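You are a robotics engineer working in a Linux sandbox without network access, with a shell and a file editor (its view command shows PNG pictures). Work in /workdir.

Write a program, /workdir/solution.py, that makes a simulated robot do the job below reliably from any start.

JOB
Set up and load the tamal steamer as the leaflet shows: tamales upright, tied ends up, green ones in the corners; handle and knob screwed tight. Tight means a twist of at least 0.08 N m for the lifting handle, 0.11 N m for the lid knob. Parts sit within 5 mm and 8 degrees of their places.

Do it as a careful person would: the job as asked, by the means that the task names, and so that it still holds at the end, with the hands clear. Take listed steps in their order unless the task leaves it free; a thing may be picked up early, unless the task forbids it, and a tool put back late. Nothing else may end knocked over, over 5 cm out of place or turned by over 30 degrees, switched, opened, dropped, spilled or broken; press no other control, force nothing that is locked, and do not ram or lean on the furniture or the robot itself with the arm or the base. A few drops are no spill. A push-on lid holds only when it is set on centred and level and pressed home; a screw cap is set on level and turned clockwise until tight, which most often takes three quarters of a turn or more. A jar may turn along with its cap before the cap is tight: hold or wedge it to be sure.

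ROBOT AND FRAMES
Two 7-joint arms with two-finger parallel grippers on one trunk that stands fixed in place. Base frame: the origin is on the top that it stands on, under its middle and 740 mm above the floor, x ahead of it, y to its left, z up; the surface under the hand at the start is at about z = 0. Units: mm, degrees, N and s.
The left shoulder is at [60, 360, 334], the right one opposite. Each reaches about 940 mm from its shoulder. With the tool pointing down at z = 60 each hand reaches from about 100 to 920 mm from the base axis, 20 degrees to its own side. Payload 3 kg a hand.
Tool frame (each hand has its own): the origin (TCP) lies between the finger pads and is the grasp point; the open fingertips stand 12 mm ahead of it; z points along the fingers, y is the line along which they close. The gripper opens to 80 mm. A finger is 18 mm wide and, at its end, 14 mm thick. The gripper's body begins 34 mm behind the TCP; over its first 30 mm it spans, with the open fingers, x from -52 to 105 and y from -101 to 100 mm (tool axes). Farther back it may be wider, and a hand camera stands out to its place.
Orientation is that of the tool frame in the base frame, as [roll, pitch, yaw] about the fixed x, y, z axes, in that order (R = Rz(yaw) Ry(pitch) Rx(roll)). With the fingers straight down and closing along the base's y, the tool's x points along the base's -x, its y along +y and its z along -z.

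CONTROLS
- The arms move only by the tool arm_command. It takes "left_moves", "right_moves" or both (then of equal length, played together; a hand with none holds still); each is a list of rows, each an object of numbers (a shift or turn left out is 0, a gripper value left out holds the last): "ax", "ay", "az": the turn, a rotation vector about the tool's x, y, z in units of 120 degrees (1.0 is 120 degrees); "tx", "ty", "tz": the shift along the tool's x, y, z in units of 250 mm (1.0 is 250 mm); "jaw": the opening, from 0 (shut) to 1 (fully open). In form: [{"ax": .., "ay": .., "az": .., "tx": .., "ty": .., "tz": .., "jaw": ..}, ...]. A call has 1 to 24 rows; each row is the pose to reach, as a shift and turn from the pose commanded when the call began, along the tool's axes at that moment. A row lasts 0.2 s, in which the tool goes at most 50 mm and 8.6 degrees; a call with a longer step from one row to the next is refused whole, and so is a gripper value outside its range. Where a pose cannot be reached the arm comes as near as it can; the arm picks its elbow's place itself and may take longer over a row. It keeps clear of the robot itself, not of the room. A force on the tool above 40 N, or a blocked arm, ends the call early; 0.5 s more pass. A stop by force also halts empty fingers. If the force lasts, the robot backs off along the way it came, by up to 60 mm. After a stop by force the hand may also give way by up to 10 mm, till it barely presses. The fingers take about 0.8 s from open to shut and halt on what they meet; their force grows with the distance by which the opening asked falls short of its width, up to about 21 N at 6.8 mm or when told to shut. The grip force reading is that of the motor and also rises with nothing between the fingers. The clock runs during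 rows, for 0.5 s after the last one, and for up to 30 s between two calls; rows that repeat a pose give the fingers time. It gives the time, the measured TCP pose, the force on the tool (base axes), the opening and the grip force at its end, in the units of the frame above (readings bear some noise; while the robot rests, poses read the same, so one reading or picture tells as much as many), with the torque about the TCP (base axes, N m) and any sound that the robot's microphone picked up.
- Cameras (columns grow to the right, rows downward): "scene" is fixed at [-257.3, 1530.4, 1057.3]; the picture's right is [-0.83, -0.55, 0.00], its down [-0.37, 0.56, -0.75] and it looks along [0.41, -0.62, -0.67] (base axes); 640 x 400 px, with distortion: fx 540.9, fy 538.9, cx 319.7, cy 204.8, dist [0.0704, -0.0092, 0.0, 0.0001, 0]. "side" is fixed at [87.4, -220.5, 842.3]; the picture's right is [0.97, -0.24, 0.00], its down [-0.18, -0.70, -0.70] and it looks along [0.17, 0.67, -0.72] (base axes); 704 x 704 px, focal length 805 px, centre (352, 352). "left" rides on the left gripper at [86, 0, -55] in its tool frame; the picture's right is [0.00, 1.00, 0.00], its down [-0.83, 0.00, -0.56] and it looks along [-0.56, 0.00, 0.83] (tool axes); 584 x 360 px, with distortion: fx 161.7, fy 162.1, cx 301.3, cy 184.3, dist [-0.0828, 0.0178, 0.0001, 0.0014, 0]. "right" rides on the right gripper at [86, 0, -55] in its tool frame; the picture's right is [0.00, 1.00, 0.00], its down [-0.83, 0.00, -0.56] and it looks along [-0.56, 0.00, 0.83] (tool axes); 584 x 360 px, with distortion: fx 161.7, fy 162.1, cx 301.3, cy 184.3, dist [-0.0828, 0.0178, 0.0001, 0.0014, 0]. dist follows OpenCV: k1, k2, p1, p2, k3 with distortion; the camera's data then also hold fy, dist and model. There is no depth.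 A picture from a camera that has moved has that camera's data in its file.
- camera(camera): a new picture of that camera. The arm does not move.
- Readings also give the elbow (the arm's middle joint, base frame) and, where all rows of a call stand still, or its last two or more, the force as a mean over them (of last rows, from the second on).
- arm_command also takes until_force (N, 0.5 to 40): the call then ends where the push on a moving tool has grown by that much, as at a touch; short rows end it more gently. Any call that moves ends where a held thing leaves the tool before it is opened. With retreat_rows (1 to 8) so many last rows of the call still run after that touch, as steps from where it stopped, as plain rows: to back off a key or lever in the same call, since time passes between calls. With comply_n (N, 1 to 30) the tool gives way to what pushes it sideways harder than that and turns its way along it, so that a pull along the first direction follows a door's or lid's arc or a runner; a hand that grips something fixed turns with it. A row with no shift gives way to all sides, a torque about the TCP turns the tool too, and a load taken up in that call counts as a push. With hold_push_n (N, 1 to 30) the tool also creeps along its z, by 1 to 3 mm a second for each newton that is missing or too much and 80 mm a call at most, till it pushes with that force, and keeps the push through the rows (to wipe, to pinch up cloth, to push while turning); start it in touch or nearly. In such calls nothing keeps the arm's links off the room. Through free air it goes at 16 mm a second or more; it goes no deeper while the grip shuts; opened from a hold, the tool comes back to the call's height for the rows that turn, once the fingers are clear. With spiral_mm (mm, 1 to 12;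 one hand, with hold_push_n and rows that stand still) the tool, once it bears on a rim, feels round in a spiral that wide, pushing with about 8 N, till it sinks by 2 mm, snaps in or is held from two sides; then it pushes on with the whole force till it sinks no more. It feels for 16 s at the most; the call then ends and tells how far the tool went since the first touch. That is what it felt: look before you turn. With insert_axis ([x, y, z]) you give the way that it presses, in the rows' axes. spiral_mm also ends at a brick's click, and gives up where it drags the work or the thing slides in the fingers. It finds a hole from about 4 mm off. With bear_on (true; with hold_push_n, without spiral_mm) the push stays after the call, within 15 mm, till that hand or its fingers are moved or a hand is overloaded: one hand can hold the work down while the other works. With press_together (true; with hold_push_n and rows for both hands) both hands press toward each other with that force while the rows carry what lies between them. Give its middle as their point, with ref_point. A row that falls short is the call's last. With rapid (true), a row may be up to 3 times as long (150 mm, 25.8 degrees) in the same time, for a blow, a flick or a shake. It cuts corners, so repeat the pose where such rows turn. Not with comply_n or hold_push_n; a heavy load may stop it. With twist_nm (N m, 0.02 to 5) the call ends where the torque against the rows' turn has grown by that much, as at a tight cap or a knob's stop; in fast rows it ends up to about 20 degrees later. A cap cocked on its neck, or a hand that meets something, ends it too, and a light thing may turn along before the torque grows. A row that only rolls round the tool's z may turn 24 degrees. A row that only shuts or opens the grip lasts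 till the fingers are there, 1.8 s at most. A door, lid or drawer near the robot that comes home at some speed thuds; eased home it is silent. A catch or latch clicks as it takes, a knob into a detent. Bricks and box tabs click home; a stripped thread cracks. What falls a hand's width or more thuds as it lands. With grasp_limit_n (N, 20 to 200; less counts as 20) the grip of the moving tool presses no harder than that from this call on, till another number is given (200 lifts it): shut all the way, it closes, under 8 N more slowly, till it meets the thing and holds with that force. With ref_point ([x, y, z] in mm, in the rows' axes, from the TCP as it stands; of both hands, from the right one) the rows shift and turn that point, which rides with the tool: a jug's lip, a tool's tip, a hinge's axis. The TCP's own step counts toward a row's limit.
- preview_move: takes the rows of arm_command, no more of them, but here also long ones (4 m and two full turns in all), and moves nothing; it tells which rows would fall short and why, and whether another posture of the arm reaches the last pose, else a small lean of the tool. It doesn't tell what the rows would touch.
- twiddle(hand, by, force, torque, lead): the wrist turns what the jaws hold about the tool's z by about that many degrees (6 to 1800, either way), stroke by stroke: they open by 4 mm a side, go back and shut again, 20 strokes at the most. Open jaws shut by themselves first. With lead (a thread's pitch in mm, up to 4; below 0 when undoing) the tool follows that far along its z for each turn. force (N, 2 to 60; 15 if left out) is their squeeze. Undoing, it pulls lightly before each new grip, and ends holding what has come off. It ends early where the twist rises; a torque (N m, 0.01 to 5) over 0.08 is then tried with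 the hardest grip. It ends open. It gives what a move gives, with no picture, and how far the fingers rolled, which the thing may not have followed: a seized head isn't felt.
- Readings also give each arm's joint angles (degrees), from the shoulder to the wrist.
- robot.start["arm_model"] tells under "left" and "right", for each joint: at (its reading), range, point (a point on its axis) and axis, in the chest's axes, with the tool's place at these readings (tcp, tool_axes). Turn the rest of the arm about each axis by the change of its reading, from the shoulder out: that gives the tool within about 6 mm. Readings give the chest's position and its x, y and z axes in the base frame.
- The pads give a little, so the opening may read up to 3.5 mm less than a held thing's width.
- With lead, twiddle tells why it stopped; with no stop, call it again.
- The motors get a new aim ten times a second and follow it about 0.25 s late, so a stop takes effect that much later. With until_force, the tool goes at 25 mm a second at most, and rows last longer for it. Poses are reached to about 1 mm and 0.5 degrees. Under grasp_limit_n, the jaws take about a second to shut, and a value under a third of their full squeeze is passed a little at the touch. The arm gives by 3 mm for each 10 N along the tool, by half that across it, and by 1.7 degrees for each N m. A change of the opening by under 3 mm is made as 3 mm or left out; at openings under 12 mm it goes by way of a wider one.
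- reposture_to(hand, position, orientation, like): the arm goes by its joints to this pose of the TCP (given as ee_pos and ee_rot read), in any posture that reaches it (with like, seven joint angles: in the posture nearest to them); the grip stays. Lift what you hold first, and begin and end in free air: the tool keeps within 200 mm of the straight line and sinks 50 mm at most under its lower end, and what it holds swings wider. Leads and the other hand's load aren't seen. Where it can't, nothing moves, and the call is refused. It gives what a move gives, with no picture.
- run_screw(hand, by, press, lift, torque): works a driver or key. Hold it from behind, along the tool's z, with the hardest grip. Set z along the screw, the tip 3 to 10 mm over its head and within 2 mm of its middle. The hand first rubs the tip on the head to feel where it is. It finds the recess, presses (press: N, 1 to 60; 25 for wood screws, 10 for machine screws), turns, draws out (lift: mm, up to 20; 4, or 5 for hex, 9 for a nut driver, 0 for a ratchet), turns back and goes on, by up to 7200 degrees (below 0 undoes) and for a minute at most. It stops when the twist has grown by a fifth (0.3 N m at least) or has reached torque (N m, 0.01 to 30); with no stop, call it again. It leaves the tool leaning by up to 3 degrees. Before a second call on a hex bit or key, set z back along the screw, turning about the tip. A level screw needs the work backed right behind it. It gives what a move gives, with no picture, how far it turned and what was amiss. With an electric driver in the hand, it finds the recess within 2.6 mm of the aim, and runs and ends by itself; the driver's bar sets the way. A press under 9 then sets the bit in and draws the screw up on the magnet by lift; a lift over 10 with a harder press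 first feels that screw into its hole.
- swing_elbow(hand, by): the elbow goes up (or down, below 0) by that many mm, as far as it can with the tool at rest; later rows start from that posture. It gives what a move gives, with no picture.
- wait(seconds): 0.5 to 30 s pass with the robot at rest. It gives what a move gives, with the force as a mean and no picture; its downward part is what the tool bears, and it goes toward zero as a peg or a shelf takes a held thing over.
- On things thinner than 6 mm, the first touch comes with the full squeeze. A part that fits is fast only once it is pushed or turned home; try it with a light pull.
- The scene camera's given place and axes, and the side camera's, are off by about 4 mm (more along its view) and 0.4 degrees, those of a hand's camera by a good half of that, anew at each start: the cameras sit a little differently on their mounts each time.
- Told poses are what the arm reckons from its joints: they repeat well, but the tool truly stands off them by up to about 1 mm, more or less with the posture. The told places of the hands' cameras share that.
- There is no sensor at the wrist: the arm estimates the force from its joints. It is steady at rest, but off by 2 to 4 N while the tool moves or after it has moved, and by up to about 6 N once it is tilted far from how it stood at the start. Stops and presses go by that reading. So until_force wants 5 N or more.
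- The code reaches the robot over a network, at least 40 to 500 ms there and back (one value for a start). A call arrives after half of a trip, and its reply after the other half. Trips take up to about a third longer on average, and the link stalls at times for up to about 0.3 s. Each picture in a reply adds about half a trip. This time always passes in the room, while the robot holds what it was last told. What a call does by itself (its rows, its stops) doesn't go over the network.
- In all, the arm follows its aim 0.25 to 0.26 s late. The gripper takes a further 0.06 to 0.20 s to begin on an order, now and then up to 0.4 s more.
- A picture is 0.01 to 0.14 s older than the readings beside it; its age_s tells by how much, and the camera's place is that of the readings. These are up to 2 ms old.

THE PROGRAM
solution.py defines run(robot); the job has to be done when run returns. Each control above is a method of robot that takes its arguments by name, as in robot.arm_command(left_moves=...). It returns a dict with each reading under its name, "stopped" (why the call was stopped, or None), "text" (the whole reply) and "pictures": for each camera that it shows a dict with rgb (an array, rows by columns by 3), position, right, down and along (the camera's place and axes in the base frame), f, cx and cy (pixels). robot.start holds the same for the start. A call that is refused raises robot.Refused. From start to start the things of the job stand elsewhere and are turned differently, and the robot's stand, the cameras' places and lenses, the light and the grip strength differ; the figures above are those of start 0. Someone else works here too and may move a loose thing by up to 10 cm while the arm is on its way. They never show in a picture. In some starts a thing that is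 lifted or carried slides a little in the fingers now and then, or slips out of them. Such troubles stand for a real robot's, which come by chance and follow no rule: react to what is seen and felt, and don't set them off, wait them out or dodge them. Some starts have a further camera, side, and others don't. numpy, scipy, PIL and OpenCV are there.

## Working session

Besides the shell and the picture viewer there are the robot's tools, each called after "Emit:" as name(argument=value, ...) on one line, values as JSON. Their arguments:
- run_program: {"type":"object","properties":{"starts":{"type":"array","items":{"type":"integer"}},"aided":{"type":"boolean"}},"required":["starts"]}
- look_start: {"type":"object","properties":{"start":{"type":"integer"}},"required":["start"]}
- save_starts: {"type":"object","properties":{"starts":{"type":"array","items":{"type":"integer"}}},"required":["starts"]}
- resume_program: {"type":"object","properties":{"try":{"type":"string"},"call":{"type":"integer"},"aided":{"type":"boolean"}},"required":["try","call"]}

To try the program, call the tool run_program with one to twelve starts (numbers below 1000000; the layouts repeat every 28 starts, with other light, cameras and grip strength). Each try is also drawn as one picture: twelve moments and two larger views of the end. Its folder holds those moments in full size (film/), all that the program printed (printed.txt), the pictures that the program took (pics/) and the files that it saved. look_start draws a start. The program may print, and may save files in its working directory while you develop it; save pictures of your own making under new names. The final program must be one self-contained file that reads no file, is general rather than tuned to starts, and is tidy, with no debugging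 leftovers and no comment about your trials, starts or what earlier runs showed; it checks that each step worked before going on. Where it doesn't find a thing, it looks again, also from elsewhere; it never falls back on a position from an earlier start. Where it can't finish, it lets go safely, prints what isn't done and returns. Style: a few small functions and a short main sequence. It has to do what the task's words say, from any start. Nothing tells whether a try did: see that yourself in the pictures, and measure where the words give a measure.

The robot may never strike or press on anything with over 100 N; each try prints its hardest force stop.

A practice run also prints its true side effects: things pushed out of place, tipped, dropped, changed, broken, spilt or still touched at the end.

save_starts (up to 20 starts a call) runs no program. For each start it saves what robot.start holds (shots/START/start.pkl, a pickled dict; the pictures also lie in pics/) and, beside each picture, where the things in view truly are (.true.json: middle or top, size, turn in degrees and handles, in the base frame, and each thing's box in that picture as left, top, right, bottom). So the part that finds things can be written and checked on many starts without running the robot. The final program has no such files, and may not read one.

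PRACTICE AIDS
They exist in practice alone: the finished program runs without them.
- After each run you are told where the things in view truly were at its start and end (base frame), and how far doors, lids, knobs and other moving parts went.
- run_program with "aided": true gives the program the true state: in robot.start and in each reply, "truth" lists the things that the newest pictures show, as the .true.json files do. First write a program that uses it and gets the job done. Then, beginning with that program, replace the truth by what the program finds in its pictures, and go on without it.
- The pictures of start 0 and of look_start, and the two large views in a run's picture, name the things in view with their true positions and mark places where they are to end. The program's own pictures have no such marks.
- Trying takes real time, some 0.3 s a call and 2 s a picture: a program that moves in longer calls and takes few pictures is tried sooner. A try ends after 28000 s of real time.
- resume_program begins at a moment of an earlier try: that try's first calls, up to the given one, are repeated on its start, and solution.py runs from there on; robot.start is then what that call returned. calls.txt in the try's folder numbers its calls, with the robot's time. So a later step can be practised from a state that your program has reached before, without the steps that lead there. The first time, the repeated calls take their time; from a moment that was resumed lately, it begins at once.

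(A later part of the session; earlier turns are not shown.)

```bash
cd /workdir; cat src/arm.py
```

```text
"""Sets up and loads the tamal steamer with the left arm and the camera on its hand."""
from collections import namedtuple
from contextlib import suppress
from functools import partial
from itertools import product
from types import SimpleNamespace

import cv2
import numpy as np
from scipy.optimize import least_squares
from scipy.spatial.transform import Rotation

UP = np.array([0.0, 0.0, 1.0])
SHOULDER = np.array([60.0, 360.0, 334.0])
CAMERA = np.array([86.0, 0.0, -55.0])
OVERHEAD = 34.0
WALL = 760.0


class Trouble(Exception):
    pass


# Geometry. A pose is (x, y, z, yaw), with pitch and roll if need be; models are lists of convex solids, given by their corners.

def turn(axis, degrees):
    return Rotation.from_euler(axis, degrees, degrees=True).as_matrix()


def heading(yaw):
    return np.array([np.cos(np.radians(yaw)), np.sin(np.radians(yaw)), 0.0])


def bearing(point):
    return np.degrees(np.arctan2(point[1] - SHOULDER[1], point[0] - SHOULDER[0]))


def wrap(angle, middle=0.0, period=360):
    return (angle - middle + period / 2) % period - period / 2 + middle


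def at(point, z):
    return np.array([point[0], point[1], z], float)


def apart(one, other):
    return np.hypot(one[0] - other[0], one[1] - other[1])


def tool_axes(yaw, lean, bank=0.0):
    """Fingers down and closing across yaw; lean tips the wrist toward yaw, away from the camera, and bank tips it sideways."""
    return turn("ZYX", np.stack([yaw, lean, bank], -1)) * [-1, 1, -1]


def overhead(camera, yaw):
    """The tool's pose with which the hand camera looks straight down from that point."""
    return np.asarray(camera, float) - tool_axes(yaw, OVERHEAD) @ CAMERA, yaw, OVERHEAD


def placed(points, pose):
    return points @ turn("ZYX", [*pose[3:], 0, 0, 0][:3]).T + pose[:3]


def tilt(pose):
    return np.degrees(np.arccos(turn("ZYX", pose[3:])[2, 2]))


def circle(radius, z, count=48, depth=None):
    angle = np.arange(count) * 2 * np.pi / count
    return np.c_[radius * np.cos(angle), (depth or radius) * np.sin(angle), np.full(count, z)]


def lathe(*sections, count=48, flatten=1.0):
    return np.vstack([circle(flatten * radius, z, count, radius) for radius, z in sections])


def tube(one, other, radius):
    ball = lathe(*[(radius * np.cos(a), radius * np.sin(a)) for a in (-1.2, -0.6, 0, 0.6, 1.2)], count=12)
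    return np.vstack([ball + one, ball + other])


def box(x, y, z, spacing=1000):
    ticks = [np.linspace(low, high, 2 + int((high - low) / spacing)) for low, high in (x, y, z)]
    return np.stack(np.meshgrid(*ticks), -1).reshape(-1, 3)


# Motion

class Arm:
    def __init__(self, robot, side):
        self.robot, self.side, self.reply = robot, side, robot.start
        self.yaw, self.mount, self.table = 0.0, np.zeros(6), np.full(3, 180.0)
        self.strength, self.taken_at, self.let_go, self.view = None, None, None, None
        self.adopt()

    def read(self, name):
        return self.reply[f"{self.side}_{name}"]

    def measured(self):
        return np.array(self.read("ee_pos"), float), turn("xyz", self.read("ee_rot"))

    def adopt(self, yaw_near=None):
        """Takes the measured pose as the commanded one."""
        self.pos, self.rot = self.measured()
        self.goal = self.pos
        yaw, self.lean, self.bank = Rotation.from_matrix(self.rot * [-1, 1, -1]).as_euler("ZYX", degrees=True)
        self.yaw = wrap(yaw, self.yaw if yaw_near is None else yaw_near)

    def row(self, pos, rot):
        shift = self.rot.T @ (pos - self.pos) / 250
        twist = Rotation.from_matrix(self.rot.T @ rot).as_rotvec(degrees=True) / 120
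        return dict(zip(("tx", "ty", "tz", "ax", "ay", "az"), map(float, [*shift, *twist])))

    def send(self, rows, **options):
        self.reply = self.robot.arm_command(**{f"{self.side}_moves": rows}, **options)
        stopped = self.reply["stopped"]
        if stopped:
            self.adopt()
            if "left the tool" in stopped:
                self.taken_at, self.let_go = None, self.goal
                raise Trouble("it slipped out of the fingers")
        return stopped

    def arrive(self, waypoint):
        """Checks that the waypoint was reached and corrects a share of the error with the next move."""
        self.goal, (self.yaw, self.lean, self.bank) = waypoint[:3], waypoint[3:]
        pos, rot = self.measured()
        aimed = tool_axes(*waypoint[3:])
        gap = Rotation.from_matrix(aimed.T @ rot).as_rotvec(degrees=True)
        if np.linalg.norm(pos - self.goal) > 6 or np.linalg.norm(gap) > 3:
            self.adopt()
            raise Trouble("the arm fell short of a pose")
        self.pos = self.goal + 0.3 * (pos - self.goal)
        self.rot = aimed @ Rotation.from_rotvec(0.3 * gap, degrees=True).as_matrix()

    def move(self, pos=None, yaw=None, lean=None, bank=None, jaw=None, step=40, **options):
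        """A straight move. With until_force it tells whether it ended at a touch."""
        here = (self.goal, self.yaw, self.lean, self.bank)
        way = np.hstack([0 * old if new is None else new - old for old, new in zip(here, (pos, yaw, lean, bank))])
        count = max(1, int(np.ceil(max(np.linalg.norm(way[:3]) / step, np.hypot(abs(way[3]) + abs(way[5]), way[4]) / 7.5))))
        path = [np.hstack(here) + way * (k + 1) / count for k in range(count)]
        if max((p[:3] + HAND @ tool_axes(*p[3:]).T)[:, 0].max() for p in path) > WALL:
            raise Trouble("the wrist would come too near the wall")
        for first in range(0, count, 24):
            part = path[first:first + 24]
            rows = [self.row(p[:3], tool_axes(*p[3:])) for p in part]
            if jaw is not None:
                rows[0]["jaw"] = jaw / 80
            if self.send(rows, **options):
                if "until_force" in options:
                    return True
                raise Trouble("the hand met something on its way")
            self.arrive(part[-1])
        return False

    def rise(self, height):
        if self.goal[2] < height - 2:
            self.move(at(self.goal, height))

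    def lower(self, pos, step=5, force=10):
        """A move that ends at a touch; a touch counts when it is felt twice."""
        for _ in range(2):
            if not self.move(pos, step=step, until_force=force):
                return

    def travel(self, pos, yaw=0.0, lean=0.0, bank=0.0, jaw=None, above=210):
        """Up, across and down; a short way is taken directly, a long one keeps away from the table's far side."""
        if apart(pos, self.goal) > 30 or abs(yaw - self.yaw) > 30:
            self.rise(above)
            over, far = at(pos, max(above, pos[2])), abs(pos[1] - self.goal[1]) > 250
            if far and self.goal[0] > 530:
                self.move(np.r_[450, self.goal[1:]])
            if far and pos[0] > 530:
                self.move(np.r_[450, over[1:]], yaw, lean, bank)
            self.move(over, yaw, lean, bank, jaw)
        if np.linalg.norm(np.r_[pos - self.goal, yaw - self.yaw, lean - self.lean, bank - self.bank]) > 0.05:
            self.move(pos, yaw, lean, bank, jaw)

    def reposture(self, pos, rot, yaw):
        plain = [-bearing(pos), 0, 0, 150, 0, 60, yaw - bearing(pos)]
        with suppress(self.robot.Refused):
            self.reply = self.robot.reposture_to(hand=self.side, position=pos, orientation=rot, like=[float(angle) for angle in plain])
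            self.yaw = yaw
        self.adopt()

    def unfold(self):
        """Takes an arm that is folded up or badly twisted out into the open, by its joints."""
        angles = self.read("joint angles")
        if self.side == "left" and (angles[3] > 172 or abs(angles[2]) > 95):
            self.reposture([400.0, 360.0, 370.0], [180.0, 0.0, 180.0], 0.0)

    def straighten_elbow(self):
        if abs(self.read("joint angles")[2]) > 35:
            with suppress(Trouble):
                self.rise(270)
            self.reposture(self.read("ee_pos"), self.read("ee_rot"), self.yaw)
            self.unfold()

    def jaws(self, opening, limit=200):
        self.send([{"jaw": opening / 80}], grasp_limit_n=limit)
        return self.read("gripper_width")

    def reach_round(self, pos, slack=2.5):
        """Goes down with the open fingers on either side of a thing."""
        self.lower(pos)
        if np.linalg.norm(self.goal - pos) > slack:
            raise Trouble("the fingers met something")

    def hold(self):
        self.taken_at = (self.goal, self.yaw, self.lean)

    def release(self, margin=10):
        self.taken_at, self.let_go = None, self.goal if self.taken_at else self.let_go
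        self.jaws(min(80, self.read("gripper_width") + margin))

    def look(self):
        picture = self.robot.camera(camera=self.side)["pictures"][self.side]
        self.view = View(picture, self.measured(), self.read("gripper_width"), self.mount, self.table)
        return self.view

    def look_down(self, camera, yaw=0.0, above=210):
        self.straighten_elbow()
        self.travel(*overhead(camera, yaw), jaw=80, above=above)
        return self.look()
```

```bash
cd /workdir; sed -n 1,420p src/job.py
```

```text
# Finding, fetching and fitting

VANTAGES = [((330, 800, 400), -90), ((480, 260, 360), 0), ((290, 680, 340), 0), ((330, 280, 380), 0), ((430, 560, 400), 0),
            ((420, 880, 400), 0), ((580, 100, 330), -90), ((360, 380, 340), -90)]
CORNERS = [(190, 700), (200, 920), (450, 930), (560, 680), (330, 300)]
AROUND = sorted(product((0, -2, 2, -4, 4, -6, 6), (0, -1.5, 1.5)), key=lambda shift: np.hypot(shift[0] / 2, shift[1]))


def relief(site, others=()):
    """The heights of what is known to stand on the table, a little widened, on a grid of millimetres."""
    things = [(ROOM, np.zeros(3)), (POT_ROOM, site.pot), (LEAFLET, site.leaflet), (STAND, site.stand), (LID_SOLIDS, site.lid),
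              (SOCKET, site.socket), (BOARD_ROOM, site.board), *others,
              *[([divider(silver).body], pose) for (silver, _), pose in site.dividers.items()]]
    solids = [placed(solid, pose) for model, pose in things if pose is not None for solid in model]
    heights = np.zeros((1800, 1800), np.float32)
    for solid in sorted(solids, key=lambda solid: solid[:, 2].max()):
        cv2.fillConvexPoly(heights, cv2.convexHull(np.int32(solid[:, :2].round()) + 500), float(solid[:, 2].max()))
    return cv2.dilate(heights, np.ones((7, 7)))


def buried(heights, points):
    x, y = np.clip(np.int32(points[:, :2]) + 500, 0, 1799).T
    return points[:, 2] < heights[y, x]


def has_room(heights, pos, attitude, opening, fold=320):
    """Whether the hand can stand there, within reach, clear of the arm itself and of what is on the table."""
    axes, finger = tool_axes(*attitude), FINGER_CORE + [0, opening / 2, 0]
    if not fold < np.linalg.norm(pos - 213 * axes[:, 2] - SHOULDER) < 770 or abs(attitude[0] - bearing(pos) + 45) > 150:
        return False
    return not any(buried(heights, pos + part @ axes.T).any() for part in (finger, finger * [1, -1, 1], HAND[::13], HAND))


def seek(arm, finder, level, first):
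    for camera, yaw in VANTAGES[first:] + VANTAGES[:first]:
        pose = finder(arm.look_down(camera + np.random.uniform(-12, 12, 3), yaw), at(camera, level), 330)
        if pose is not None:
            return pose
    raise Trouble("it is nowhere to be seen")


def close_in(arm, finder, pose, hover, jaw=80, above=210):
    """Looks from the hovering pose, or from beside it, until the thing stays where it was last seen."""
    asides = [(0, 0, 0), (0, -25, 15), (-20, 20, 35)]
    for _ in range(6):
        pos, *attitude = hover(pose)
        arm.travel(pos + asides[0], *attitude, jaw=jaw, above=above)
        found = finder(arm.look(), pose, 110)
        note("close", found)
        if found is None:
            asides.pop(0)
        elif apart(found, pose) < 5:
            return found
        else:
            pose = found
        if not asides:
            break
    raise Trouble("it was lost from sight")


def take(arm, pos, width, yaw, lean=0.0, room=20):
    arm.jaws(width + room)
    arm.travel(pos + 22 * UP, yaw, lean)
    arm.reach_round(pos)
    if not max(0.45 * width, width - 3.5) < arm.jaws(0) < width + 3.5:
        raise Trouble("the grip missed")
    arm.hold()
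    arm.strength = arm.read("grip_force")


def seat(arm, pos, yaw, clear, slack, shifts=((0, 0),), lean=0.0, step=3):
    """Lowers what is held from `clear` above pos; where it catches, it tries again a little aside."""
    for along, across in shifts:
        aim = pos + along * heading(yaw) + across * heading(yaw + 90)
        arm.travel(aim + clear * UP, yaw, lean)
        arm.lower(aim, step, force=6)
        if arm.goal[2] < pos[2] + slack:
            return
        arm.rise(pos[2] + clear)
    raise Trouble("it does not go into its place")


def inspect(arm, site):
    """Looks down on the pot, each try from another side, and notes where it stands now."""
    view = arm.look_down(at(site.pot, 270 if site.lid is None else 330) + 15 * heading(90 + 100 * site.tries), 90)
    pot = find_pot(view, site.pot, 110) if site.lid is None else None
    note("pot", pot)
    site.pot = site.pot if pot is None else pot
    return view


def twist_felt(arm, **options):
    """The mean torque about the tool while it turns clockwise by small steps."""
    readings = []
    for _ in range(6):
        arm.send([{"az": 2 / 120}, {"az": 4 / 120}], **options)
        readings.append(arm.read("torque")[2])
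    return np.mean(readings)


def stroke(arm, centre, yaw, width, feel):
    """Grips, turns clockwise under a light press and lets go. With feel, it gives the torque that stopped the turn."""
    arm.travel(centre, yaw, jaw=width + 10, above=centre[2])
    if abs(arm.jaws(0) - width) > 3.5:
        raise Trouble("the grip missed")
    stopped = arm.send([{"az": 15 * k / 120} for k in range(1, 16)], hold_push_n=12, twist_nm=0.25 if feel else 0.4)
    torque = twist_felt(arm, hold_push_n=12) if feel and stopped else 0.0
    arm.send([{"tz": -3.5 / 250}])
    arm.release()
    torque -= twist_felt(arm) if feel and stopped else 0.0
    arm.adopt(yaw - 140)
    note("stroke", stopped, torque, arm.goal, arm.yaw)
    arm.move(centre, yaw, 0, 0)
    return torque


def thread_on(arm, stud, width):
    """Feels the stud's top with the rim of what is held, lowers the bore over it and gives the first turn."""
    yaw = bearing(stud) + 90
    arm.travel(stud + 5.5 * heading(yaw + 90) + 14 * UP, yaw)
    arm.lower(at(arm.goal, stud[2]), step=2, force=6)
    top = at(stud, arm.goal[2])
    arm.rise(top[2] + 6)
    seat(arm, top - 11 * UP, yaw, 17, 7.8, AROUND, step=2)
    stroke(arm, arm.goal, yaw, width, False)


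def recover(arm):
    """Puts what is still held back where it was taken from, lets go and rises."""
    if arm.taken_at:
        pos, yaw, lean, *_ = arm.taken_at
        with suppress(Trouble):
            arm.unfold()
            arm.travel(pos + 60 * UP, yaw, lean, above=235)
            seat(arm, pos + UP, yaw, 30, 10, AROUND[:5], lean)
        if arm.taken_at and arm.goal[2] > pos[2] + 11:
            arm.lower(at(arm.goal, pos[2]))
    arm.release()
    try:
        arm.rise(235)
    finally:
        arm.unfold()


# Things that fell

def vacant(site, stray, poses):
    """Which of these poses lie neither on the leaflet, nor where a divider is known to stand, nor in a pot too narrow."""
    upright = abs(np.cos(np.radians(poses[:, 5]))) < 0.35
    taken = [upright & (np.linalg.norm(poses[:, :3] - pose[:3], axis=1) < 25) for pose in site.dividers.values()]
    if site.leaflet is not None:
        taken.append((poses[:, 0] > site.leaflet[0] - 15 + 0.6 * poses[:, 2]) & (poses[:, 1] > site.leaflet[1]))
    taken.append((apart(poses.T, site.pot) < 70) & (poses[:, 2] < 85) & (stray is STRAY_LID))
    return ~np.any(taken, 0)


def look_round(arm, site, stray, near):
    """Takes pictures from all round a place. Gives how well the thing shows in them, and its pose."""
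    heights, views, yaws = relief(site), [], (0, -90) if near[0] < 470 and near[1] < 850 else (-90, -150)
    for offset in [*circle(110, 270, 7), 240 * UP]:
        cameras = [(at(near, 0) + offset + 35 * heading(yaw), yaw) for yaw in yaws]
        usable = [(camera, yaw) for camera, yaw in cameras if has_room(heights, overhead(camera, yaw)[0], (yaw, OVERHEAD), 80)]
        with suppress(Trouble):
            views += [arm.look_down(camera, yaw, above=170) for camera, yaw in usable[:1]]
    pose, score = find_stray(views, stray, near, site.pot, partial(vacant, site, stray)) if views else (near, 0)
    note("stray", pose, score, len(views))
    return score / stray.enough, pose


def locate(arm, site, stray, places):
    """Searches one place after another until the thing shows well, or else settles for a fair likeness."""
    sightings = []
    for near in places:
        score, pose = look_round(arm, site, stray, near)
        if score > 0.6 and apart(pose, near) > 60:
            score, pose = look_round(arm, site, stray, pose)
        if score > 1:
            return pose
        sightings += [(score, pose)] * int(score > 0.75)
    if not sightings:
        raise Trouble("it is nowhere to be seen")
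    return max(sightings, key=lambda sighting: sighting[0])[1]


def ways_to_pick(heights, stray, pose):
    """Poses and openings in which the fingers close about squarely on a thing that lies anyhow, the plainest first."""
    attitudes = np.array(list(product(bearing(pose) + np.arange(-189, 100, 6), (-20, -10, 0, 15, 30, 45), range(-45, 46, 9))))
    axes, body, options = tool_axes(*attitudes.T), placed(stray.body, pose), []
    for point, across, width, slack in stray.grips:
        way = turn("ZYX", pose[3:])[:, across] @ axes
        askew = abs(np.degrees(np.arccos(np.minimum(abs(way[:, 1]), 1))) - 90 * stray.turned)
        costs = 60 * askew / slack + slack + abs(attitudes[:, 1:]).sum(1) / 2 + abs(point[0]) / 3 + 200 * stray.turned * way[:, 2]
        for k, depth, room in product(np.flatnonzero(askew < slack), (0, 7, 11), (22, 12)):
            pos = placed(np.array(point), pose) - (depth - width / 2 * abs(way[k, 2]) * (not stray.turned)) * axes[k, :, 2]
            options.append((costs[k] + 2 * depth - room, k, pos, width + room))
    for _, k, pos, opening in sorted(options, key=lambda option: option[0]):
        x, y, z = abs(((body - pos) @ axes[k] - [0, 0, 14]).clip(None, [500, 500, 0])).T
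        touched = (x < 12) & (y > opening / 2 - 2) & (z > 0) | (x < 120) & (y < 105) & (z > 40)
        if not touched.any() and all(has_room(heights, pos - back * axes[k, :, 2], attitudes[k], opening) for back in (0, 20, 45)):
            yield pos, attitudes[k], opening


def ways_out(heights, stray, pose):
    """The points to press on, and the least obstructed shifts, first those after which it can be picked up."""
    body = placed(stray.body, pose)
    shifts = [length * heading(pose[3] + angle) for length in (50, 85) for angle in range(0, 360, 30)]
    shifts.sort(key=lambda shift: sum(buried(heights, body + share * shift + 8 * UP).mean() for share in (0.3, 0.6, 1)))
    points = [placed(np.array(point), pose) + 13 * UP for point, *_ in sorted(stray.grips, key=lambda grip: np.linalg.norm(grip[0]))]
    return points, sorted(shifts[:8], key=lambda shift: not any(ways_to_pick(heights, stray, pose + np.r_[shift, 0, 0, 0])))


def way_to_drag(heights, pose, points, shifts):
    """Where and how the shut fingertips press on a thing, and the first of the shifts for which the hand has room."""
    attitudes = product(wrap(pose[3] + np.arange(0, 360, 15), bearing(pose) - 45), (0, 15, 30, 45), (0, 15, -15, 30, -30))
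    presses = [(pos, attitude) for attitude in sorted(attitudes, key=lambda way: np.hypot(*way[1:])) for pos in points
               if has_room(heights, pos, attitude, 0)]
    for shift, (pos, attitude) in product(shifts, presses):
        if all(has_room(heights, pos + share * shift, attitude, 0) for share in (1, 0.6, 0.3)):
            return pos, attitude, shift
    return None


def drag(arm, pos, attitude, shift, press=10):
    arm.travel(pos + 28 * UP, *attitude, jaw=0)
    arm.lower(pos - 15 * UP, step=3, force=6)
    rows = [arm.row(arm.pos + share * shift, arm.rot) for share in np.linspace(-0.1, 1, 24).clip(0)]
    arm.send(rows, hold_push_n=press, insert_axis=(-arm.rot[2]).tolist())
    arm.send([arm.row(arm.pos + 8 * UP, arm.rot)])
    arm.adopt()
    arm.rise(max(150, pos[2] + 60))


def way_to_lay(heights, stray, spot, held, axis, yaw):
    """The tool's pose in which the held points stand on the spot, or else lie there, a turned part with its head to the robot."""
    def unrest(attitude):
        axes = tool_axes(*attitude)
        slant, away = np.degrees(np.arccos(axes[2] @ axis)), axes[0] @ axis
        return round(slant - 100 if slant < stray.topple else abs(slant - 80) + 9 * away if stray.turned else np.ptp(held @ axes[2]))

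    yaws = (-25, -55, 0, -180) if stray.turned else wrap(yaw + np.array([0, 30, -30]), -110, 180)
    for attitude in sorted(product(yaws, range(-51, 46, 3), [0] if stray.turned else range(-30, 31, 10)), key=unrest):
        points = held @ tool_axes(*attitude).T
        pos = at(spot - points.mean(0), 2 - points[:, 2].min())
        if has_room(heights, pos + 4 * UP, attitude, 80):
            return pos, attitude
    raise Trouble("there is no room to lay it down")


def lay_aside(arm, heights, stray, pose, spot, pos, attitude, opening):
    """Picks a thing up that way and puts it on the spot."""
    axes, yaw = tool_axes(*attitude), attitude[0] - pose[3]
    place, posture = way_to_lay(heights, stray, spot, (placed(stray.body, pose) - pos) @ axes, turn("ZYX", pose[3:])[:, 2] @ axes, yaw)
    note("lay", place, np.array(posture))
    arm.travel(pos - 45 * axes[:, 2], *attitude, jaw=opening)
    arm.lower(pos + 2 * axes[:, 2], step=3, force=6)
    if arm.jaws(0, limit=30) > 1:
        arm.taken_at = (place, *posture)
        arm.move(at(arm.goal, pos[2] + 60), step=6)
        arm.travel(place + 30 * UP, *posture, above=290)
        arm.lower(place - 10 * UP, step=3, force=6)
    arm.release(22)
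    arm.move(arm.goal - 30 * arm.rot[:, 2])
    arm.rise(150)


def bare_spot(arm, site):
    if site.spot is None:
        find_loose(arm, site, green)
    return site.spot + [55, 0, 0]


def retrieve(arm, site, stray, ready):
    """Brings a thing that fell to the bare spot, as often as it takes for it to be ready. Gives its pose."""
    spot = bare_spot(arm, site)
    places = [place for place in (arm.let_go, (site.pot + site.stand) / 2, site.stand, site.pot, spot, *CORNERS) if place is not None]
    before = SHOULDER
    for _ in range(7):
        pose = locate(arm, site, stray, places)
        if placed(stray.body, pose)[:, 2].min() < 6 and ready(pose, apart(pose, spot) < 80):
            return pose
        others = [(thing.solids, other) for thing in (LID, KNOB) for other in find_all(arm.view, thing, at(pose, 0), 220)]
        heights = relief(site, [(solids, other) for solids, other in others if apart(other, pose) > 25 + 40 * (stray is STRAY_LID)])
        stuck = apart(pose, before) < 15 and apart(pose, spot) > 80
        way, before = None if stuck else next(ways_to_pick(heights, stray, pose), None), SHOULDER if stuck else pose
        note("pick", *(way or ()))
        way_out = None if way else way_to_drag(heights, pose, *ways_out(heights, stray, pose))
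        if not way and not way_out:
            raise Trouble("the hand has no room where it lies")
        try:
            drag(arm, *way_out) if way is None else lay_aside(arm, heights, stray, pose, spot, *way)
        except Trouble as trouble:
            print(f"Trouble with what fell: {trouble}.")
            recover(arm)
        places.insert(0, arm.goal if way is None or apart(arm.goal, spot) > 150 else spot)
    raise Trouble("it could not be picked up")


def find_upright(arm, site, finder, stray, vantage):
    """Where a turned part stands. After a failed try it may have fallen, and is then first stood up."""
    if site.tries in (2, 4) or site.tries == 1 and stray is not STRAY_LID:
        return at(retrieve(arm, site, stray, lambda pose, on_spot: tilt(pose) < (45 if on_spot else 2 * stray.topple - 6)), 0)
    return seek(arm, finder, 0, vantage)


def park(helper):
    helper.travel(np.array([420.0, -360.0, 380.0]), above=380)


def hand_over(arm, site, silver):
    """The right hand takes a fallen divider by its long edges and holds it upright, for the left to take by its top."""
    pose = retrieve(arm, site, divider(silver), lambda pose, on_spot: on_spot and pose[2] < 8 and abs(wrap(pose[3] - 85, 0, 180)) > 21)
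    yaw = wrap(pose[3] + 180 * (silver != (abs(wrap(pose[5])) < 90)), 85)
    helper, meeting = site.helper, np.array([500.0, 100.0, 270.0])
    arm.travel(at(site.pot, 390), above=390)
    try:
        helper.travel(at(pose, 30) - 40 * heading(yaw), yaw, jaw=74, above=270)
        helper.lower(at(helper.goal, 8), step=2, force=6)
        if abs(helper.jaws(0, limit=30) - 53) > 3 or helper.read("grip_force") < 10:
            helper.jaws(74)
            helper.rise(60)
            drag(helper, at(pose, 14), (yaw, 0, 0), 32 * bare_side(arm.view, pose))
            raise Trouble("the grip missed")
        helper.hold()
        helper.travel(meeting, above=270)
        helper.move(bank=90)
        arm.move(meeting + [76, 10, 120])
        take(arm, meeting + [76, 10, 32.5], 2.6, 0, room=12)
        helper.release(14)
        helper.move(meeting - [0, 80, 0])
    finally:
        if helper.taken_at:
            arm.jaws(30)
            arm.travel(at(site.pot, 390), above=390)
        recover(helper)
        park(helper)


# Rack, handle and dividers

def calibrate(arm, site):
    """Measures the table's colour and the camera's true place on the hand, with the rack's holes as a pattern."""
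    rack = close_in(arm, rack_pose, seek(arm, rack_pose, RACK_TOP, 0), lambda pose: (at(pose, 105), -90))
    views = []
    for pose in [(at(rack, 105), -90), (at(rack, 105), 90), (at(rack, 105), 0), overhead(at(rack, 215), 0)]:
        arm.travel(*pose, above=105)
        views.append(arm.look())
    sightings = [find_rack(view, rack, 30) for view in views]
    mount, miss = solve_mount(views, sightings) if all(sightings) else (None, np.inf)
    note("mount", mount, miss)
    if miss > 0.25:
        raise Trouble("the pictures of the rack do not agree")
    arm.mount, arm.table = mount, table_colour(views[-1])
    site.pot = seek(arm, find_pot, 0, 2)
    site.leaflet = find_leaflet(arm.look_down(at(site.pot, 330) - [0, 120, 0], 90), site.pot[:3] + [220, -150, 0], 160)
    note("leaflet", site.leaflet)
    site.stand = close_in(arm, find_stand, seek(arm, find_stand, 0, 0), lambda pose: overhead(at(pose, 250), 0))
    site.dividers = {key: upright(divider_slot(site, *key)) for key in product((True, False), (-1, 1))}


def place_rack(arm, site):
    rack = close_in(arm, rack_pose, seek(arm, rack_pose, RACK_TOP, 0), lambda pose: (at(pose, 100), 0), 40)
    take(arm, at(rack, 55), 5.2, 0)
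    site.bare = rack
    seat(arm, at(site.pot, 66), 0, 100, 12, AROUND, step=5)
    arm.release(16)


def rack_seated(view, site):
    site.rack = rack_pose(view, at(site.pot, RACK_SEAT), 12)
    note("rack", site.rack)
    return site.rack is not None and apart(site.rack, site.pot) < 14


def start_handle(arm, site):
    handle = find_upright(arm, site, find_handle, STRAY_HANDLE, 0)
    handle = close_in(arm, find_handle, handle, lambda pose: (at(pose, 115), bearing(pose) + 20), 50)
    site.socket = handle if site.socket is None else site.socket
    take(arm, at(handle, 68), 23.3, arm.yaw)
    thread_on(arm, at(site.rack, 120), 23.3)


def handle_started(view, site):
    """The handle's head hides the rack's hub and is much darker than the rack round it."""
    if not rack_seated(view, site):
        return False
    head, rack = (np.median(view.values(view.g, at(site.rack, z) + circle(radius, 0))) for radius, z in [(7, 118), (35, RACK_SEAT)])
    note("head", head / rack)
    return head < 0.45 * rack


def tighten_handle(arm, site):
    """The handle is tight when it drags the rack round although that is pressed onto the pot's floor."""
    centre, yaw = at(site.rack, 112), bearing(site.rack) + 90
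    arm.travel(centre, yaw, jaw=40)
    for _ in range(8):
        stroke(arm, centre, yaw, 23.3, False)
        rack = rack_pose(arm.look(), site.rack, 12)
        note("rack", rack)
        if rack is not None:
            site.rack, turned = rack, abs(wrap(rack[3] - site.rack[3], 0, 180))
            if turned > 25:
                site.home.add("handle")
                return


def centre_rack(arm, site):
    if apart(site.rack, site.pot) > 1.5:
        take(arm, at(site.rack, 112), 23.3, wrap(np.degrees(np.arctan2(*(site.pot - site.rack)[1::-1])) + 90, bearing(site.pot), 180))
        arm.move(at(site.pot, 113), step=2)
        arm.release()


def rack_centred(view, site):
    return handle_started(view, site) and apart(site.rack, site.pot) < 2.5


def take_divider(arm, site, silver, side):
    """Takes it by its top edge, from the stand or from where it fell. Gives how far from its middle it is held."""
    site.dividers.pop((silver, side), None)
    slot = divider_slot(site, silver, side)
```

```bash
cd /workdir; sed -n 420,830p src/job.py
```

```text
    slot = divider_slot(site, silver, side)
    edge = find_top_edge(arm.look_down(at(slot, 218), slot[3]), slot, silver)
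    note("plate", edge)
    if edge is None:
        hand_over(arm, site, silver)
        arm.taken_at = (at(slot, 66) + 36 * heading(slot[3]), slot[3], 0)
        return 36
    gap = {station: apart(edge[:3] + station * heading(edge[3]), site.pot) for station in (36, 58, -58)}
    station = 36 if gap[36] > 140 else max(gap, key=gap.get)
    take(arm, at(edge, 66) + station * heading(edge[3]), 2.6, edge[3], room=10)
    return station


def place_divider(arm, site, silver, side):
    station, place = take_divider(arm, site, silver, side), divider_place(site, silver, side)
    seat(arm, at(place, 84.5) + abs(station) * heading(place[3]), place[3] - 180 * (station < 0), 88, 12, AROUND, step=4)
    arm.release(7)
    site.dividers[silver, side] = upright(place)


def upright(edge):
    return np.r_[edge - [0, 0, 27, 0], 0, 90]


def divider_slot(site, silver, side):
    return np.r_[placed(np.array([0, 17 * side - 68 * silver, 60.0]), site.stand), site.stand[3]]


def divider_place(site, silver, side):
    yaw = site.pot[3] + 90 * silver
    return np.r_[at(site.pot, 78.4) + side * 23.5 * heading(yaw + 90), yaw]


def divider_seated(view, site, silver, side):
    """Both ends of its top edge show as a bright or red line against the pot's wall, where they belong."""
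    feature, shares = view.g if silver else view.r - view.g, []
    for end in [(-70, -50), (50, 70)]:
        strip = view.values(feature, placed(box(end, (-6, 6), (0, 0), 1.01).reshape(13, -1, 3), divider_place(site, silver, side)))
        shares.append(np.mean(strip[4:9].max(0) - np.maximum(strip[0], strip[-1]) > 0.04))
    note("ridge", np.array(shares))
    return min(shares) > 0.6


# Tamales

# A way to grip is how far along the tamal the fingers close, the tool's yaw counted from the tamal's, and its lean.
TUFT = 41
STANDING_WAYS = [(along, flip + angle, lean) for along in (TUFT, 51) for lean in (30, 15, 0, 42)
                 for angle in (0, 90, 45, -45, 22, -22, 68, -68) for flip in (0, 180)]
SQUARE_WAYS = [(TUFT, 0, lean) for lean in (30, 35, 40, 45, 25, 10, 0)] + [(TUFT, 180, lean) for lean in (0, 15, 30, 45)]
SQUARE_WAYS += [(along, flip, lean) for along in (-8, -20, -32, 3) for lean in (15, 30, 0, 45) for flip in (0, 180)]
ALL_WAYS = SQUARE_WAYS + [(TUFT, flip + skew, lean) for skew in (15, -15, 30, -30) for flip in (0, 180) for lean in (30, 15, 0, 45)]


def grasp_point(pose, along):
    """A point on a tamal's axis, but high enough for the fingertips to clear what it lies on."""
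    point = placed(np.array([along, 0.0, 0.0]), pose)
    return at(point, max(point[2] + 2, 17 + BOARD * (point[2] > 22)))


def way_to_grip(heights, pose, ways):
    """The first of the ways for which the hand has room, with the tool's own yaw."""
    for along, angle, lean in STANDING_WAYS if stands(pose) else ways:
        yaw = wrap(pose[3] + angle, bearing(pose) - 45)
        if has_room(heights, grasp_point(pose, along), (yaw, lean), 38 if along >= TUFT else 49):
            return along, yaw, lean
    return None


def swing(arm, heights, pose, end, side):
    """One fingertip pushes an end of a lying tamal away from that side. Tells whether the hand had room for it."""
    yaws = bearing(pose) - 45 + np.arange(-140, 141, 5)
    for z, fold, gap, lean, yaw, finger in product((12, 17), (320, 304), (45, 35, 29), (30, 38, 45, 15, 0), yaws, (47, -47)):
        start, stop = (placed(np.array([along * end, across * side, z]), pose[:4]) - finger * heading(yaw + 90)
                       for along, across in [(42, gap), (28, -18)])
        if all(has_room(level, pos, (yaw, lean), 80, fold) for level, pos in zip(heights, (start, stop))):
            arm.travel(start + 40 * UP, yaw, lean, jaw=80, above=pose[2] + 122)
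            arm.lower(start)
            arm.move(stop, step=5, until_force=10)
            arm.move(arm.goal + 0.1 * (start - stop))
            arm.rise(pose[2] + 122)
            return True
    return False


def make_room(arm, site, pose, others, ways):
    """Swings or drags a tamal that can't be gripped as it lies to where it can. Sideways it would roll, so it is pressed on its flank."""
    before, after = relief(site, [(TAMAL_ROOM, pose), *others]), relief(site, others)

    def blocked(change):
        return buried(after, placed(box((-43, 43), (-8, 8), (-6, -6), 6), pose[:4] + change)).mean()

    def cost(change):
        result, detour = pose + np.r_[change, 0, 0], np.mean(sorted(apart(change, goal) for goal in goals)[:4] or 0)
        detour = (detour - 20) * (not change[3]) if way_to_grip(after, result, ways) else detour + 5
        repeats = sum(apart(result, other) < 15 and abs(wrap(result[3] - other[3])) < 15 for other in site.aimed)
        return detour + apart(change, (0, 0)) / 4 + 400 * (max(blocked(share * change) for share in (0.35, 0.7, 1)) - blocked(0)) + 60 * repeats

    shifts = np.pad(box((-200, 200), (-200, 200), (0, 0), 20.1)[::2], [(0, 0), (0, 1)])
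    goals = [shift for shift in shifts if blocked(shift) == 0 and way_to_grip(after, pose + np.r_[shift, 0, 0], ways)]
    shifts = [shift[:3] for shift in sorted((shift for shift in shifts if 25 < np.linalg.norm(shift) < 110), key=cost)]
    moves = [(np.r_[20 * end * (heading(pose[3] - 38 * end * side) - heading(pose[3])), -38 * end * side],
              partial(swing, arm, (before, after), pose, end, side)) for end, side in product((1, -1), repeat=2)]
    for side in (0, 1, -1):
        points = [placed(np.array([along, -10 * side, 28 - 8 * abs(side)]), pose) for along in (-8, -20, 6, -32)]
        way = way_to_drag(after, pose, points, [shift for shift in shifts if round(shift @ heading(pose[3] + 90) / np.linalg.norm(shift)) == side])
        moves += [(np.r_[way[2], 0], partial(drag, arm, *way, press=6))] if way else []
    for change, act in sorted(moves, key=lambda move: cost(move[0])):
        note("make room", change, cost(change))
        if blocked(change) < blocked(0) + 0.25 and act() is not False:
            return site.aimed.extend([pose, pose[:4] + change])
    raise Trouble("the hand has no room at the tamal")


def pinch(arm, pose, colour, along, yaw, lean):
    """Grips a tamal across its wide or else its narrow side. A banana leaf bears only about half of the grip's force."""
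    pos, on_tuft = grasp_point(pose, along), along >= TUFT
    widths = ((20, 16) if on_tuft else (32.8, 27.5)) if colour is green else [16 if on_tuft else 32]
    arm.travel(pos + 25 * UP, yaw, lean, jaw=38 if on_tuft else 49, above=max(140, pose[2] + 80))
    arm.reach_round(pos, slack=8 if on_tuft else 4)
    for width in widths:
        held = arm.jaws(width - np.clip(72 / arm.strength, 2.15, 2.9), limit=20)
        note("pinch", width, held, arm.read("grip_force"))
        if arm.read("grip_force") > 6 and held < width + 8:
            return arm.hold()
        arm.jaws(widths[0] + 8)
    raise Trouble("the grip missed")


def put_down(arm, site, pose, along, height):
    """Puts the tamal in the fingers where its tuft is easy to take: upright on the bare spot, or lying where the first one lay."""
    heights, beside = relief(site), site.spot + [15, -15, 16]
    for middle, angle in [(site.lane[:3], 0), (site.lane[:3], 20), (site.lane[:3], -20), (beside, -45), (beside, -25), (beside, 0)]:
        result = np.r_[middle, site.lane[3] + angle, 0, 0]
        place = at(site.spot, 85) if stands(pose) else grasp_point(result, along)
        yaw = -90 if stands(pose) else wrap(result[3] + arm.yaw - pose[3], bearing(place) - 45)
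        if has_room(heights, place + 5 * UP, (yaw, arm.lean), 60, fold=340) and way_to_grip(heights, result, SQUARE_WAYS[:5]):
            break
    arm.rise(height)
    arm.travel(place + 45 * UP, yaw, arm.lean, above=height)
    arm.lower(place, step=4, force=6)
    arm.release(16)
    arm.rise(140)


def stand_up(arm, site, colour):
    """Stands the tamal in the fingers on the bare spot."""
    arm.move(at(site.spot, 118), -90)
    arm.move(lean=-30)
    arm.move(lean=max(plumb_lean(arm.look(), colour), -56))
    note("plumb", arm.lean)
    arm.move(at(site.spot, 100))
    arm.lower(at(site.spot, 88), step=2, force=6)
    arm.release(20)
    arm.rise(140)


def loose_tamales(view, near, half, colour, site):
    found = find_tamales(view, near, half, colour)
    return [pose for pose in found if apart(pose, site.pot) > 104 and not behind_pot(view, pose[:3], site.pot)] or None


def choose_spot(site, row):
    """A bare spot beyond the end of the row of tamales, where the hand keeps clear of the leaflet."""
    site.row, site.lane = np.median(row, 0), min(row, key=lambda pose: pose[1])
    site.spot = np.array([max(site.row[0] + 115, 525), site.lane[1] - 75, 0])
    if site.leaflet is not None:
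        site.spot[1] = min(site.spot[1], site.leaflet[1] - 165)


def survey(arm, site, pose, colour):
    """A tamal's exact pose from two pictures, and the other tamales around it."""
    def hover(pose):
        x, y = pose[:2]
        return (np.array([np.clip(x + 40, 300, max(500, x + 20)), y, 140]), 0, 30) if x < 545 else (np.array([min(x, 640), y - 40, 140]), -90, 30)

    def nearest(view, near, half):
        return min(loose_tamales(view, near, half, colour, site) or [], key=partial(apart, near), default=None)

    pose, first = close_in(arm, nearest, pose, hover, above=140), arm.view
    arm.move(arm.goal - 70 * heading(arm.yaw + 90))
    pose = refine_tamal([first, arm.look()], pose)
    note("survey", pose)
    others = [other for kind in (green, corn) for other in find_tamales(first, pose, 120, kind)]
    return pose, [(TAMAL_ROOM, other + [0, 0, 5, 0, 0, 0]) for other in others if apart(other, pose) > 25]


def find_loose(arm, site, colour):
    """The loose tamales of that colour. Notes where the board lies now."""
    found = seek(arm, partial(loose_tamales, colour=colour, site=site), BOARD, 1)
    if site.spot is None:
        choose_spot(site, found)
    board = find_board(arm.view, site.row)
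    site.board = site.board if board is None else board
    return found


def next_tamal(arm, site, colour):
    """The loose tamal nearest to the spot; one that was gone for in vain waits till later, unless it is in the way."""
    def rank(pose):
        return sum(apart(pose, other) < 40 for other in site.tried) // 2 * (apart(pose, site.spot) > 80), apart(pose, site.spot)

    pose = min(find_loose(arm, site, colour), key=rank)
    site.tried.append(pose)
    return pose


def take_upright_tamal(arm, site, colour):
    """Ends with a tamal of that colour hanging in the fingers. A lying one is first stood up, from a grip that suits this."""
    pose = None
    for ways in [SQUARE_WAYS] * 2 + [ALL_WAYS] * 9:
        pose, others = survey(arm, site, next_tamal(arm, site, colour) if pose is None else pose, colour)
        way = way_to_grip(relief(site, others), pose, ways)
        note("way", way, len(others))
        if way is None:
            make_room(arm, site, pose, others, ways)
            continue
        pinch(arm, pose, colour, *way)
        if stands(pose) and way[::2] == (TUFT, 30):
            return
        arm.move(at(arm.goal, 150 if stands(pose) else 118), step=15)
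        if stands(pose) or way[0] != TUFT or arm.lean < 25 or abs(wrap(arm.yaw - pose[3])) > 10:
            put_down(arm, site, pose, way[0], 150)
        else:
            stand_up(arm, site, colour)
        pose = arm.goal - [40, 0, 0]
    raise Trouble("no tamal could be stood up")


def fish_out(arm, site, colour):
    """Brings a tamal that fell onto the dividers or into a wrong cell back to the board."""
    loaded = [np.r_[placed(np.array([*cell, RACK_SEAT + 49]), site.pot), -90, -90, 0] for cell in site.cells]
    others = [(TAMAL_ROOM, pose) for pose in loaded]
    for _ in range(4):
        views = [arm.look_down(at(site.pot, 280) + offset, 90) for offset in circle(55, 0, 3)]
        pose = find_misplaced(views, site.pot, loaded, colour)
        note("misplaced", pose)
        if pose is None:
            return
        way = way_to_grip(relief(site, others), pose, ALL_WAYS)
        note("way", way)
        if way:
            pinch(arm, pose, colour, *way)
            return put_down(arm, site, pose, way[0], 228)
        make_room(arm, site, pose, others, ALL_WAYS)


def load_tamal(arm, site, colour, cell, axis):
    """The hand turns while it is still low over the board, so that a tamal that slips there doesn't fall far."""
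    if site.tries:
        fish_out(arm, site, colour)
    take_upright_tamal(arm, site, colour)
    place = placed(np.array([*cell, RACK_SEAT + 91.5]), site.pot)
    yaw = wrap(site.pot[3] + axis + 90 * (arm.read("gripper_width") < 18), bearing(place), 180)
    arm.move(at(arm.goal, 150), step=15)
    arm.move(np.array([385, site.pot[1] - 180, 150]), yaw)
    arm.travel(at(place, 228), yaw, 30, above=228)
    seat(arm, place, yaw, 112, 20, AROUND[:9], 30, step=5)
    arm.release(10)


def tamal_loaded(view, site, colour, cell, axis):
    top = placed(circle(6, RACK_SEAT + 96) + [*cell, 0], site.pot)
    note("tuft", view.values(colour(view), top).mean())
    loaded = view.values(colour(view), top).mean() > 0.5 and not lying_on_pot(view, site.pot, colour)
    site.cells += [cell] * int(loaded)
    return loaded


# Lid and knob

def feel_lid(arm, lid):
    """The lid's place, with its height as the shut fingertips feel it on the stud."""
    arm.travel(at(lid, LID_SEAT + 105))
    arm.jaws(0)
    arm.lower(at(lid, LID_SEAT + 72), step=2, force=6)
    note("felt", arm.goal[2] - 80.3)
    return at(lid, arm.goal[2] - 80.3)


def take_lid(arm, lid):
    lid = close_in(arm, find_lid, lid, lambda pose: (pose[:3] + 125 * UP, 0), 60)
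    take(arm, (feel_lid(arm, lid) if lid[2] > 0 else lid[:3]) + 71.5 * UP, 5.2, 0)


def offer_lid(arm, site, lid, shift):
    """The fit is close, so the pot and the held lid are measured from the same distance. Tells whether the lid went in."""
    site.pot = close_in(arm, find_pot, site.pot, lambda pose: (at(pose, 172), 0))
    take_lid(arm, lid)
    site.lid_rest = arm.taken_at
    arm.rise(210)
    pos, rot = arm.measured()
    middle = np.r_[pos + 71.5 * rot[:, 2], 0]
    offset = fit([arm.look()], dim, LID_SOLIDS, middle, reaches=(5, 3, 2))[0] - middle
    aim = at(site.pot, 160) - 0.6 * offset[:3] + LID_TRIM + shift
    arm.travel(aim + 30 * UP)
    for height in (14, 12.5, 11.5):
        arm.move(aim + height * UP, 0, 0, 0, step=4)
        arm.adopt()
        note("over", offset[:2], arm.goal - aim)
    arm.lower(aim, step=2, force=6)
    note("offered", arm.goal - aim)
    return arm.goal[2] < aim[2] + 4


def place_lid(arm, site):
    """A lid that catches on the rim tips in the fingers, so it is levelled on the table before it is offered again."""
    if site.lid is not None:
        take_lid(arm, site.lid)
        arm.taken_at, site.lid = site.lid_rest, None
        recover(arm)
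    lid = find_upright(arm, site, find_lid, STRAY_LID, 0)
    for k in range(7):
        if offer_lid(arm, site, lid, np.sqrt(0.4 * k) * heading(137 * k + 60 * site.tries)):
            arm.release(16)
            site.lid = at(site.pot, LID_SEAT)
            if abs(feel_lid(arm, site.lid)[2] - LID_SEAT) < 2.7:
                site.home.add("lid")
            return
        lid = at(site.lid_rest[0], 0)
        recover(arm)
    raise Trouble("it does not go into its place")


def lid_seated(view, site):
    site.lid = find_lid(view, at(site.pot, LID_SEAT), 30)
    note("lid", site.lid)
    return site.lid is not None and "lid" in site.home


def take_knob(arm, site, knob):
    """Takes it from above where there is room for that, and else with the wrist tipped away from the arm."""
    heights, ways = relief(site), [(bearing(knob) + angle, lean) for lean in (0, 25) for angle in (20, -10, 50, -40, 80, -70, -100)]
    way = next((way for way in ways if has_room(heights, at(knob, 24), way, 70)), ways[7])
    knob = close_in(arm, find_knob, knob, lambda pose: (at(pose, 80), *way), 70)
    take(arm, at(knob, 24), 32.5, *way)


def start_knob(arm, site):
    take_knob(arm, site, find_upright(arm, site, find_knob, STRAY_KNOB, 2))
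    if arm.lean > 10:
        seat(arm, at(site.bare, 24), bearing(site.bare) + 20, 25, 12, lean=arm.lean)
        arm.release(16)
        take_knob(arm, site, at(site.bare, 0))
    thread_on(arm, at(site.lid, 182), 32.5)


def knob_started(view, site):
    site.lid = fit([view], dim, LID_SOLIDS, site.lid)[0]
    site.knob = next(iter(find_all(view, FITTED_KNOB, at(site.lid, LID_SEAT + 59), 20)), None)
    note("knob", site.knob)
    return site.knob is not None and apart(site.knob, site.lid) < 5


def tighten_knob(arm, site):
    centre, yaw = at(site.knob, 173.5), bearing(site.knob) + 90
    arm.travel(centre, yaw, jaw=50)
    if any(stroke(arm, centre, yaw, 32.5, True) > 0.16 for _ in range(8)):
        site.home.add("knob")


# The sequence

def step(name, act, check, **details):
    return name, partial(act, **details), partial(check, **details)


STEPS = [step("finding the pot", calibrate, lambda view, site: True),
         step("the rack", place_rack, rack_seated),
         step("the lifting handle", start_handle, handle_started),
         step("tightening the handle", tighten_handle, lambda view, site: handle_started(view, site) and "handle" in site.home),
         step("centring the rack", centre_rack, rack_centred),
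         *[step(f"a {name} divider", place_divider, divider_seated, silver=name == "silver", side=side)
           for name in ("silver", "red") for side in (-1, 1)],
         *[step("a green tamal", load_tamal, tamal_loaded, colour=green, cell=(x, y), axis=0) for y in (45.5, -45.5) for x in (-45.5, 45.5)],
         *[step("a corn tamal", load_tamal, tamal_loaded, colour=corn, cell=48 * heading(axis)[:2], axis=axis) for axis in (180, 90, -90, 0)],
         step("the lid", place_lid, lid_seated),
         step("the knob", start_knob, knob_started),
         step("tightening the knob", tighten_knob, lambda view, site: knob_started(view, site) and "knob" in site.home)]


def attempt(arm, site, name, act, check):
    """Does a step and looks whether it worked, up to eight times."""
    for site.tries in range(8):
        try:
            try:
                act(arm, site)
            except Exception as trouble:
                print(f"Trouble with {name}: {trouble}.")
                note(traceback.format_exc()[-110:] * (not isinstance(trouble, Trouble)))
                recover(arm)
            if site.dividers is not None and check(inspect(arm, site), site):
                return True
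        except Exception as trouble:
            print(f"Trouble after {name}: {trouble}.")
    return False


def run(robot):
    arm = Arm(robot, "left")
    site = SimpleNamespace(helper=Arm(robot, "right"), pot=None, leaflet=None, socket=None, stand=None, spot=None, lid=None,
                           board=None, dividers=None, cells=[], tried=[], aimed=[], home=set())
    park(site.helper)
    for number, details in enumerate(STEPS):
        if not attempt(arm, site, *details):
            print("Not done:", ", ".join(name for name, *_ in STEPS[number:]))
            return
    print("The steamer is set up and loaded.")
```

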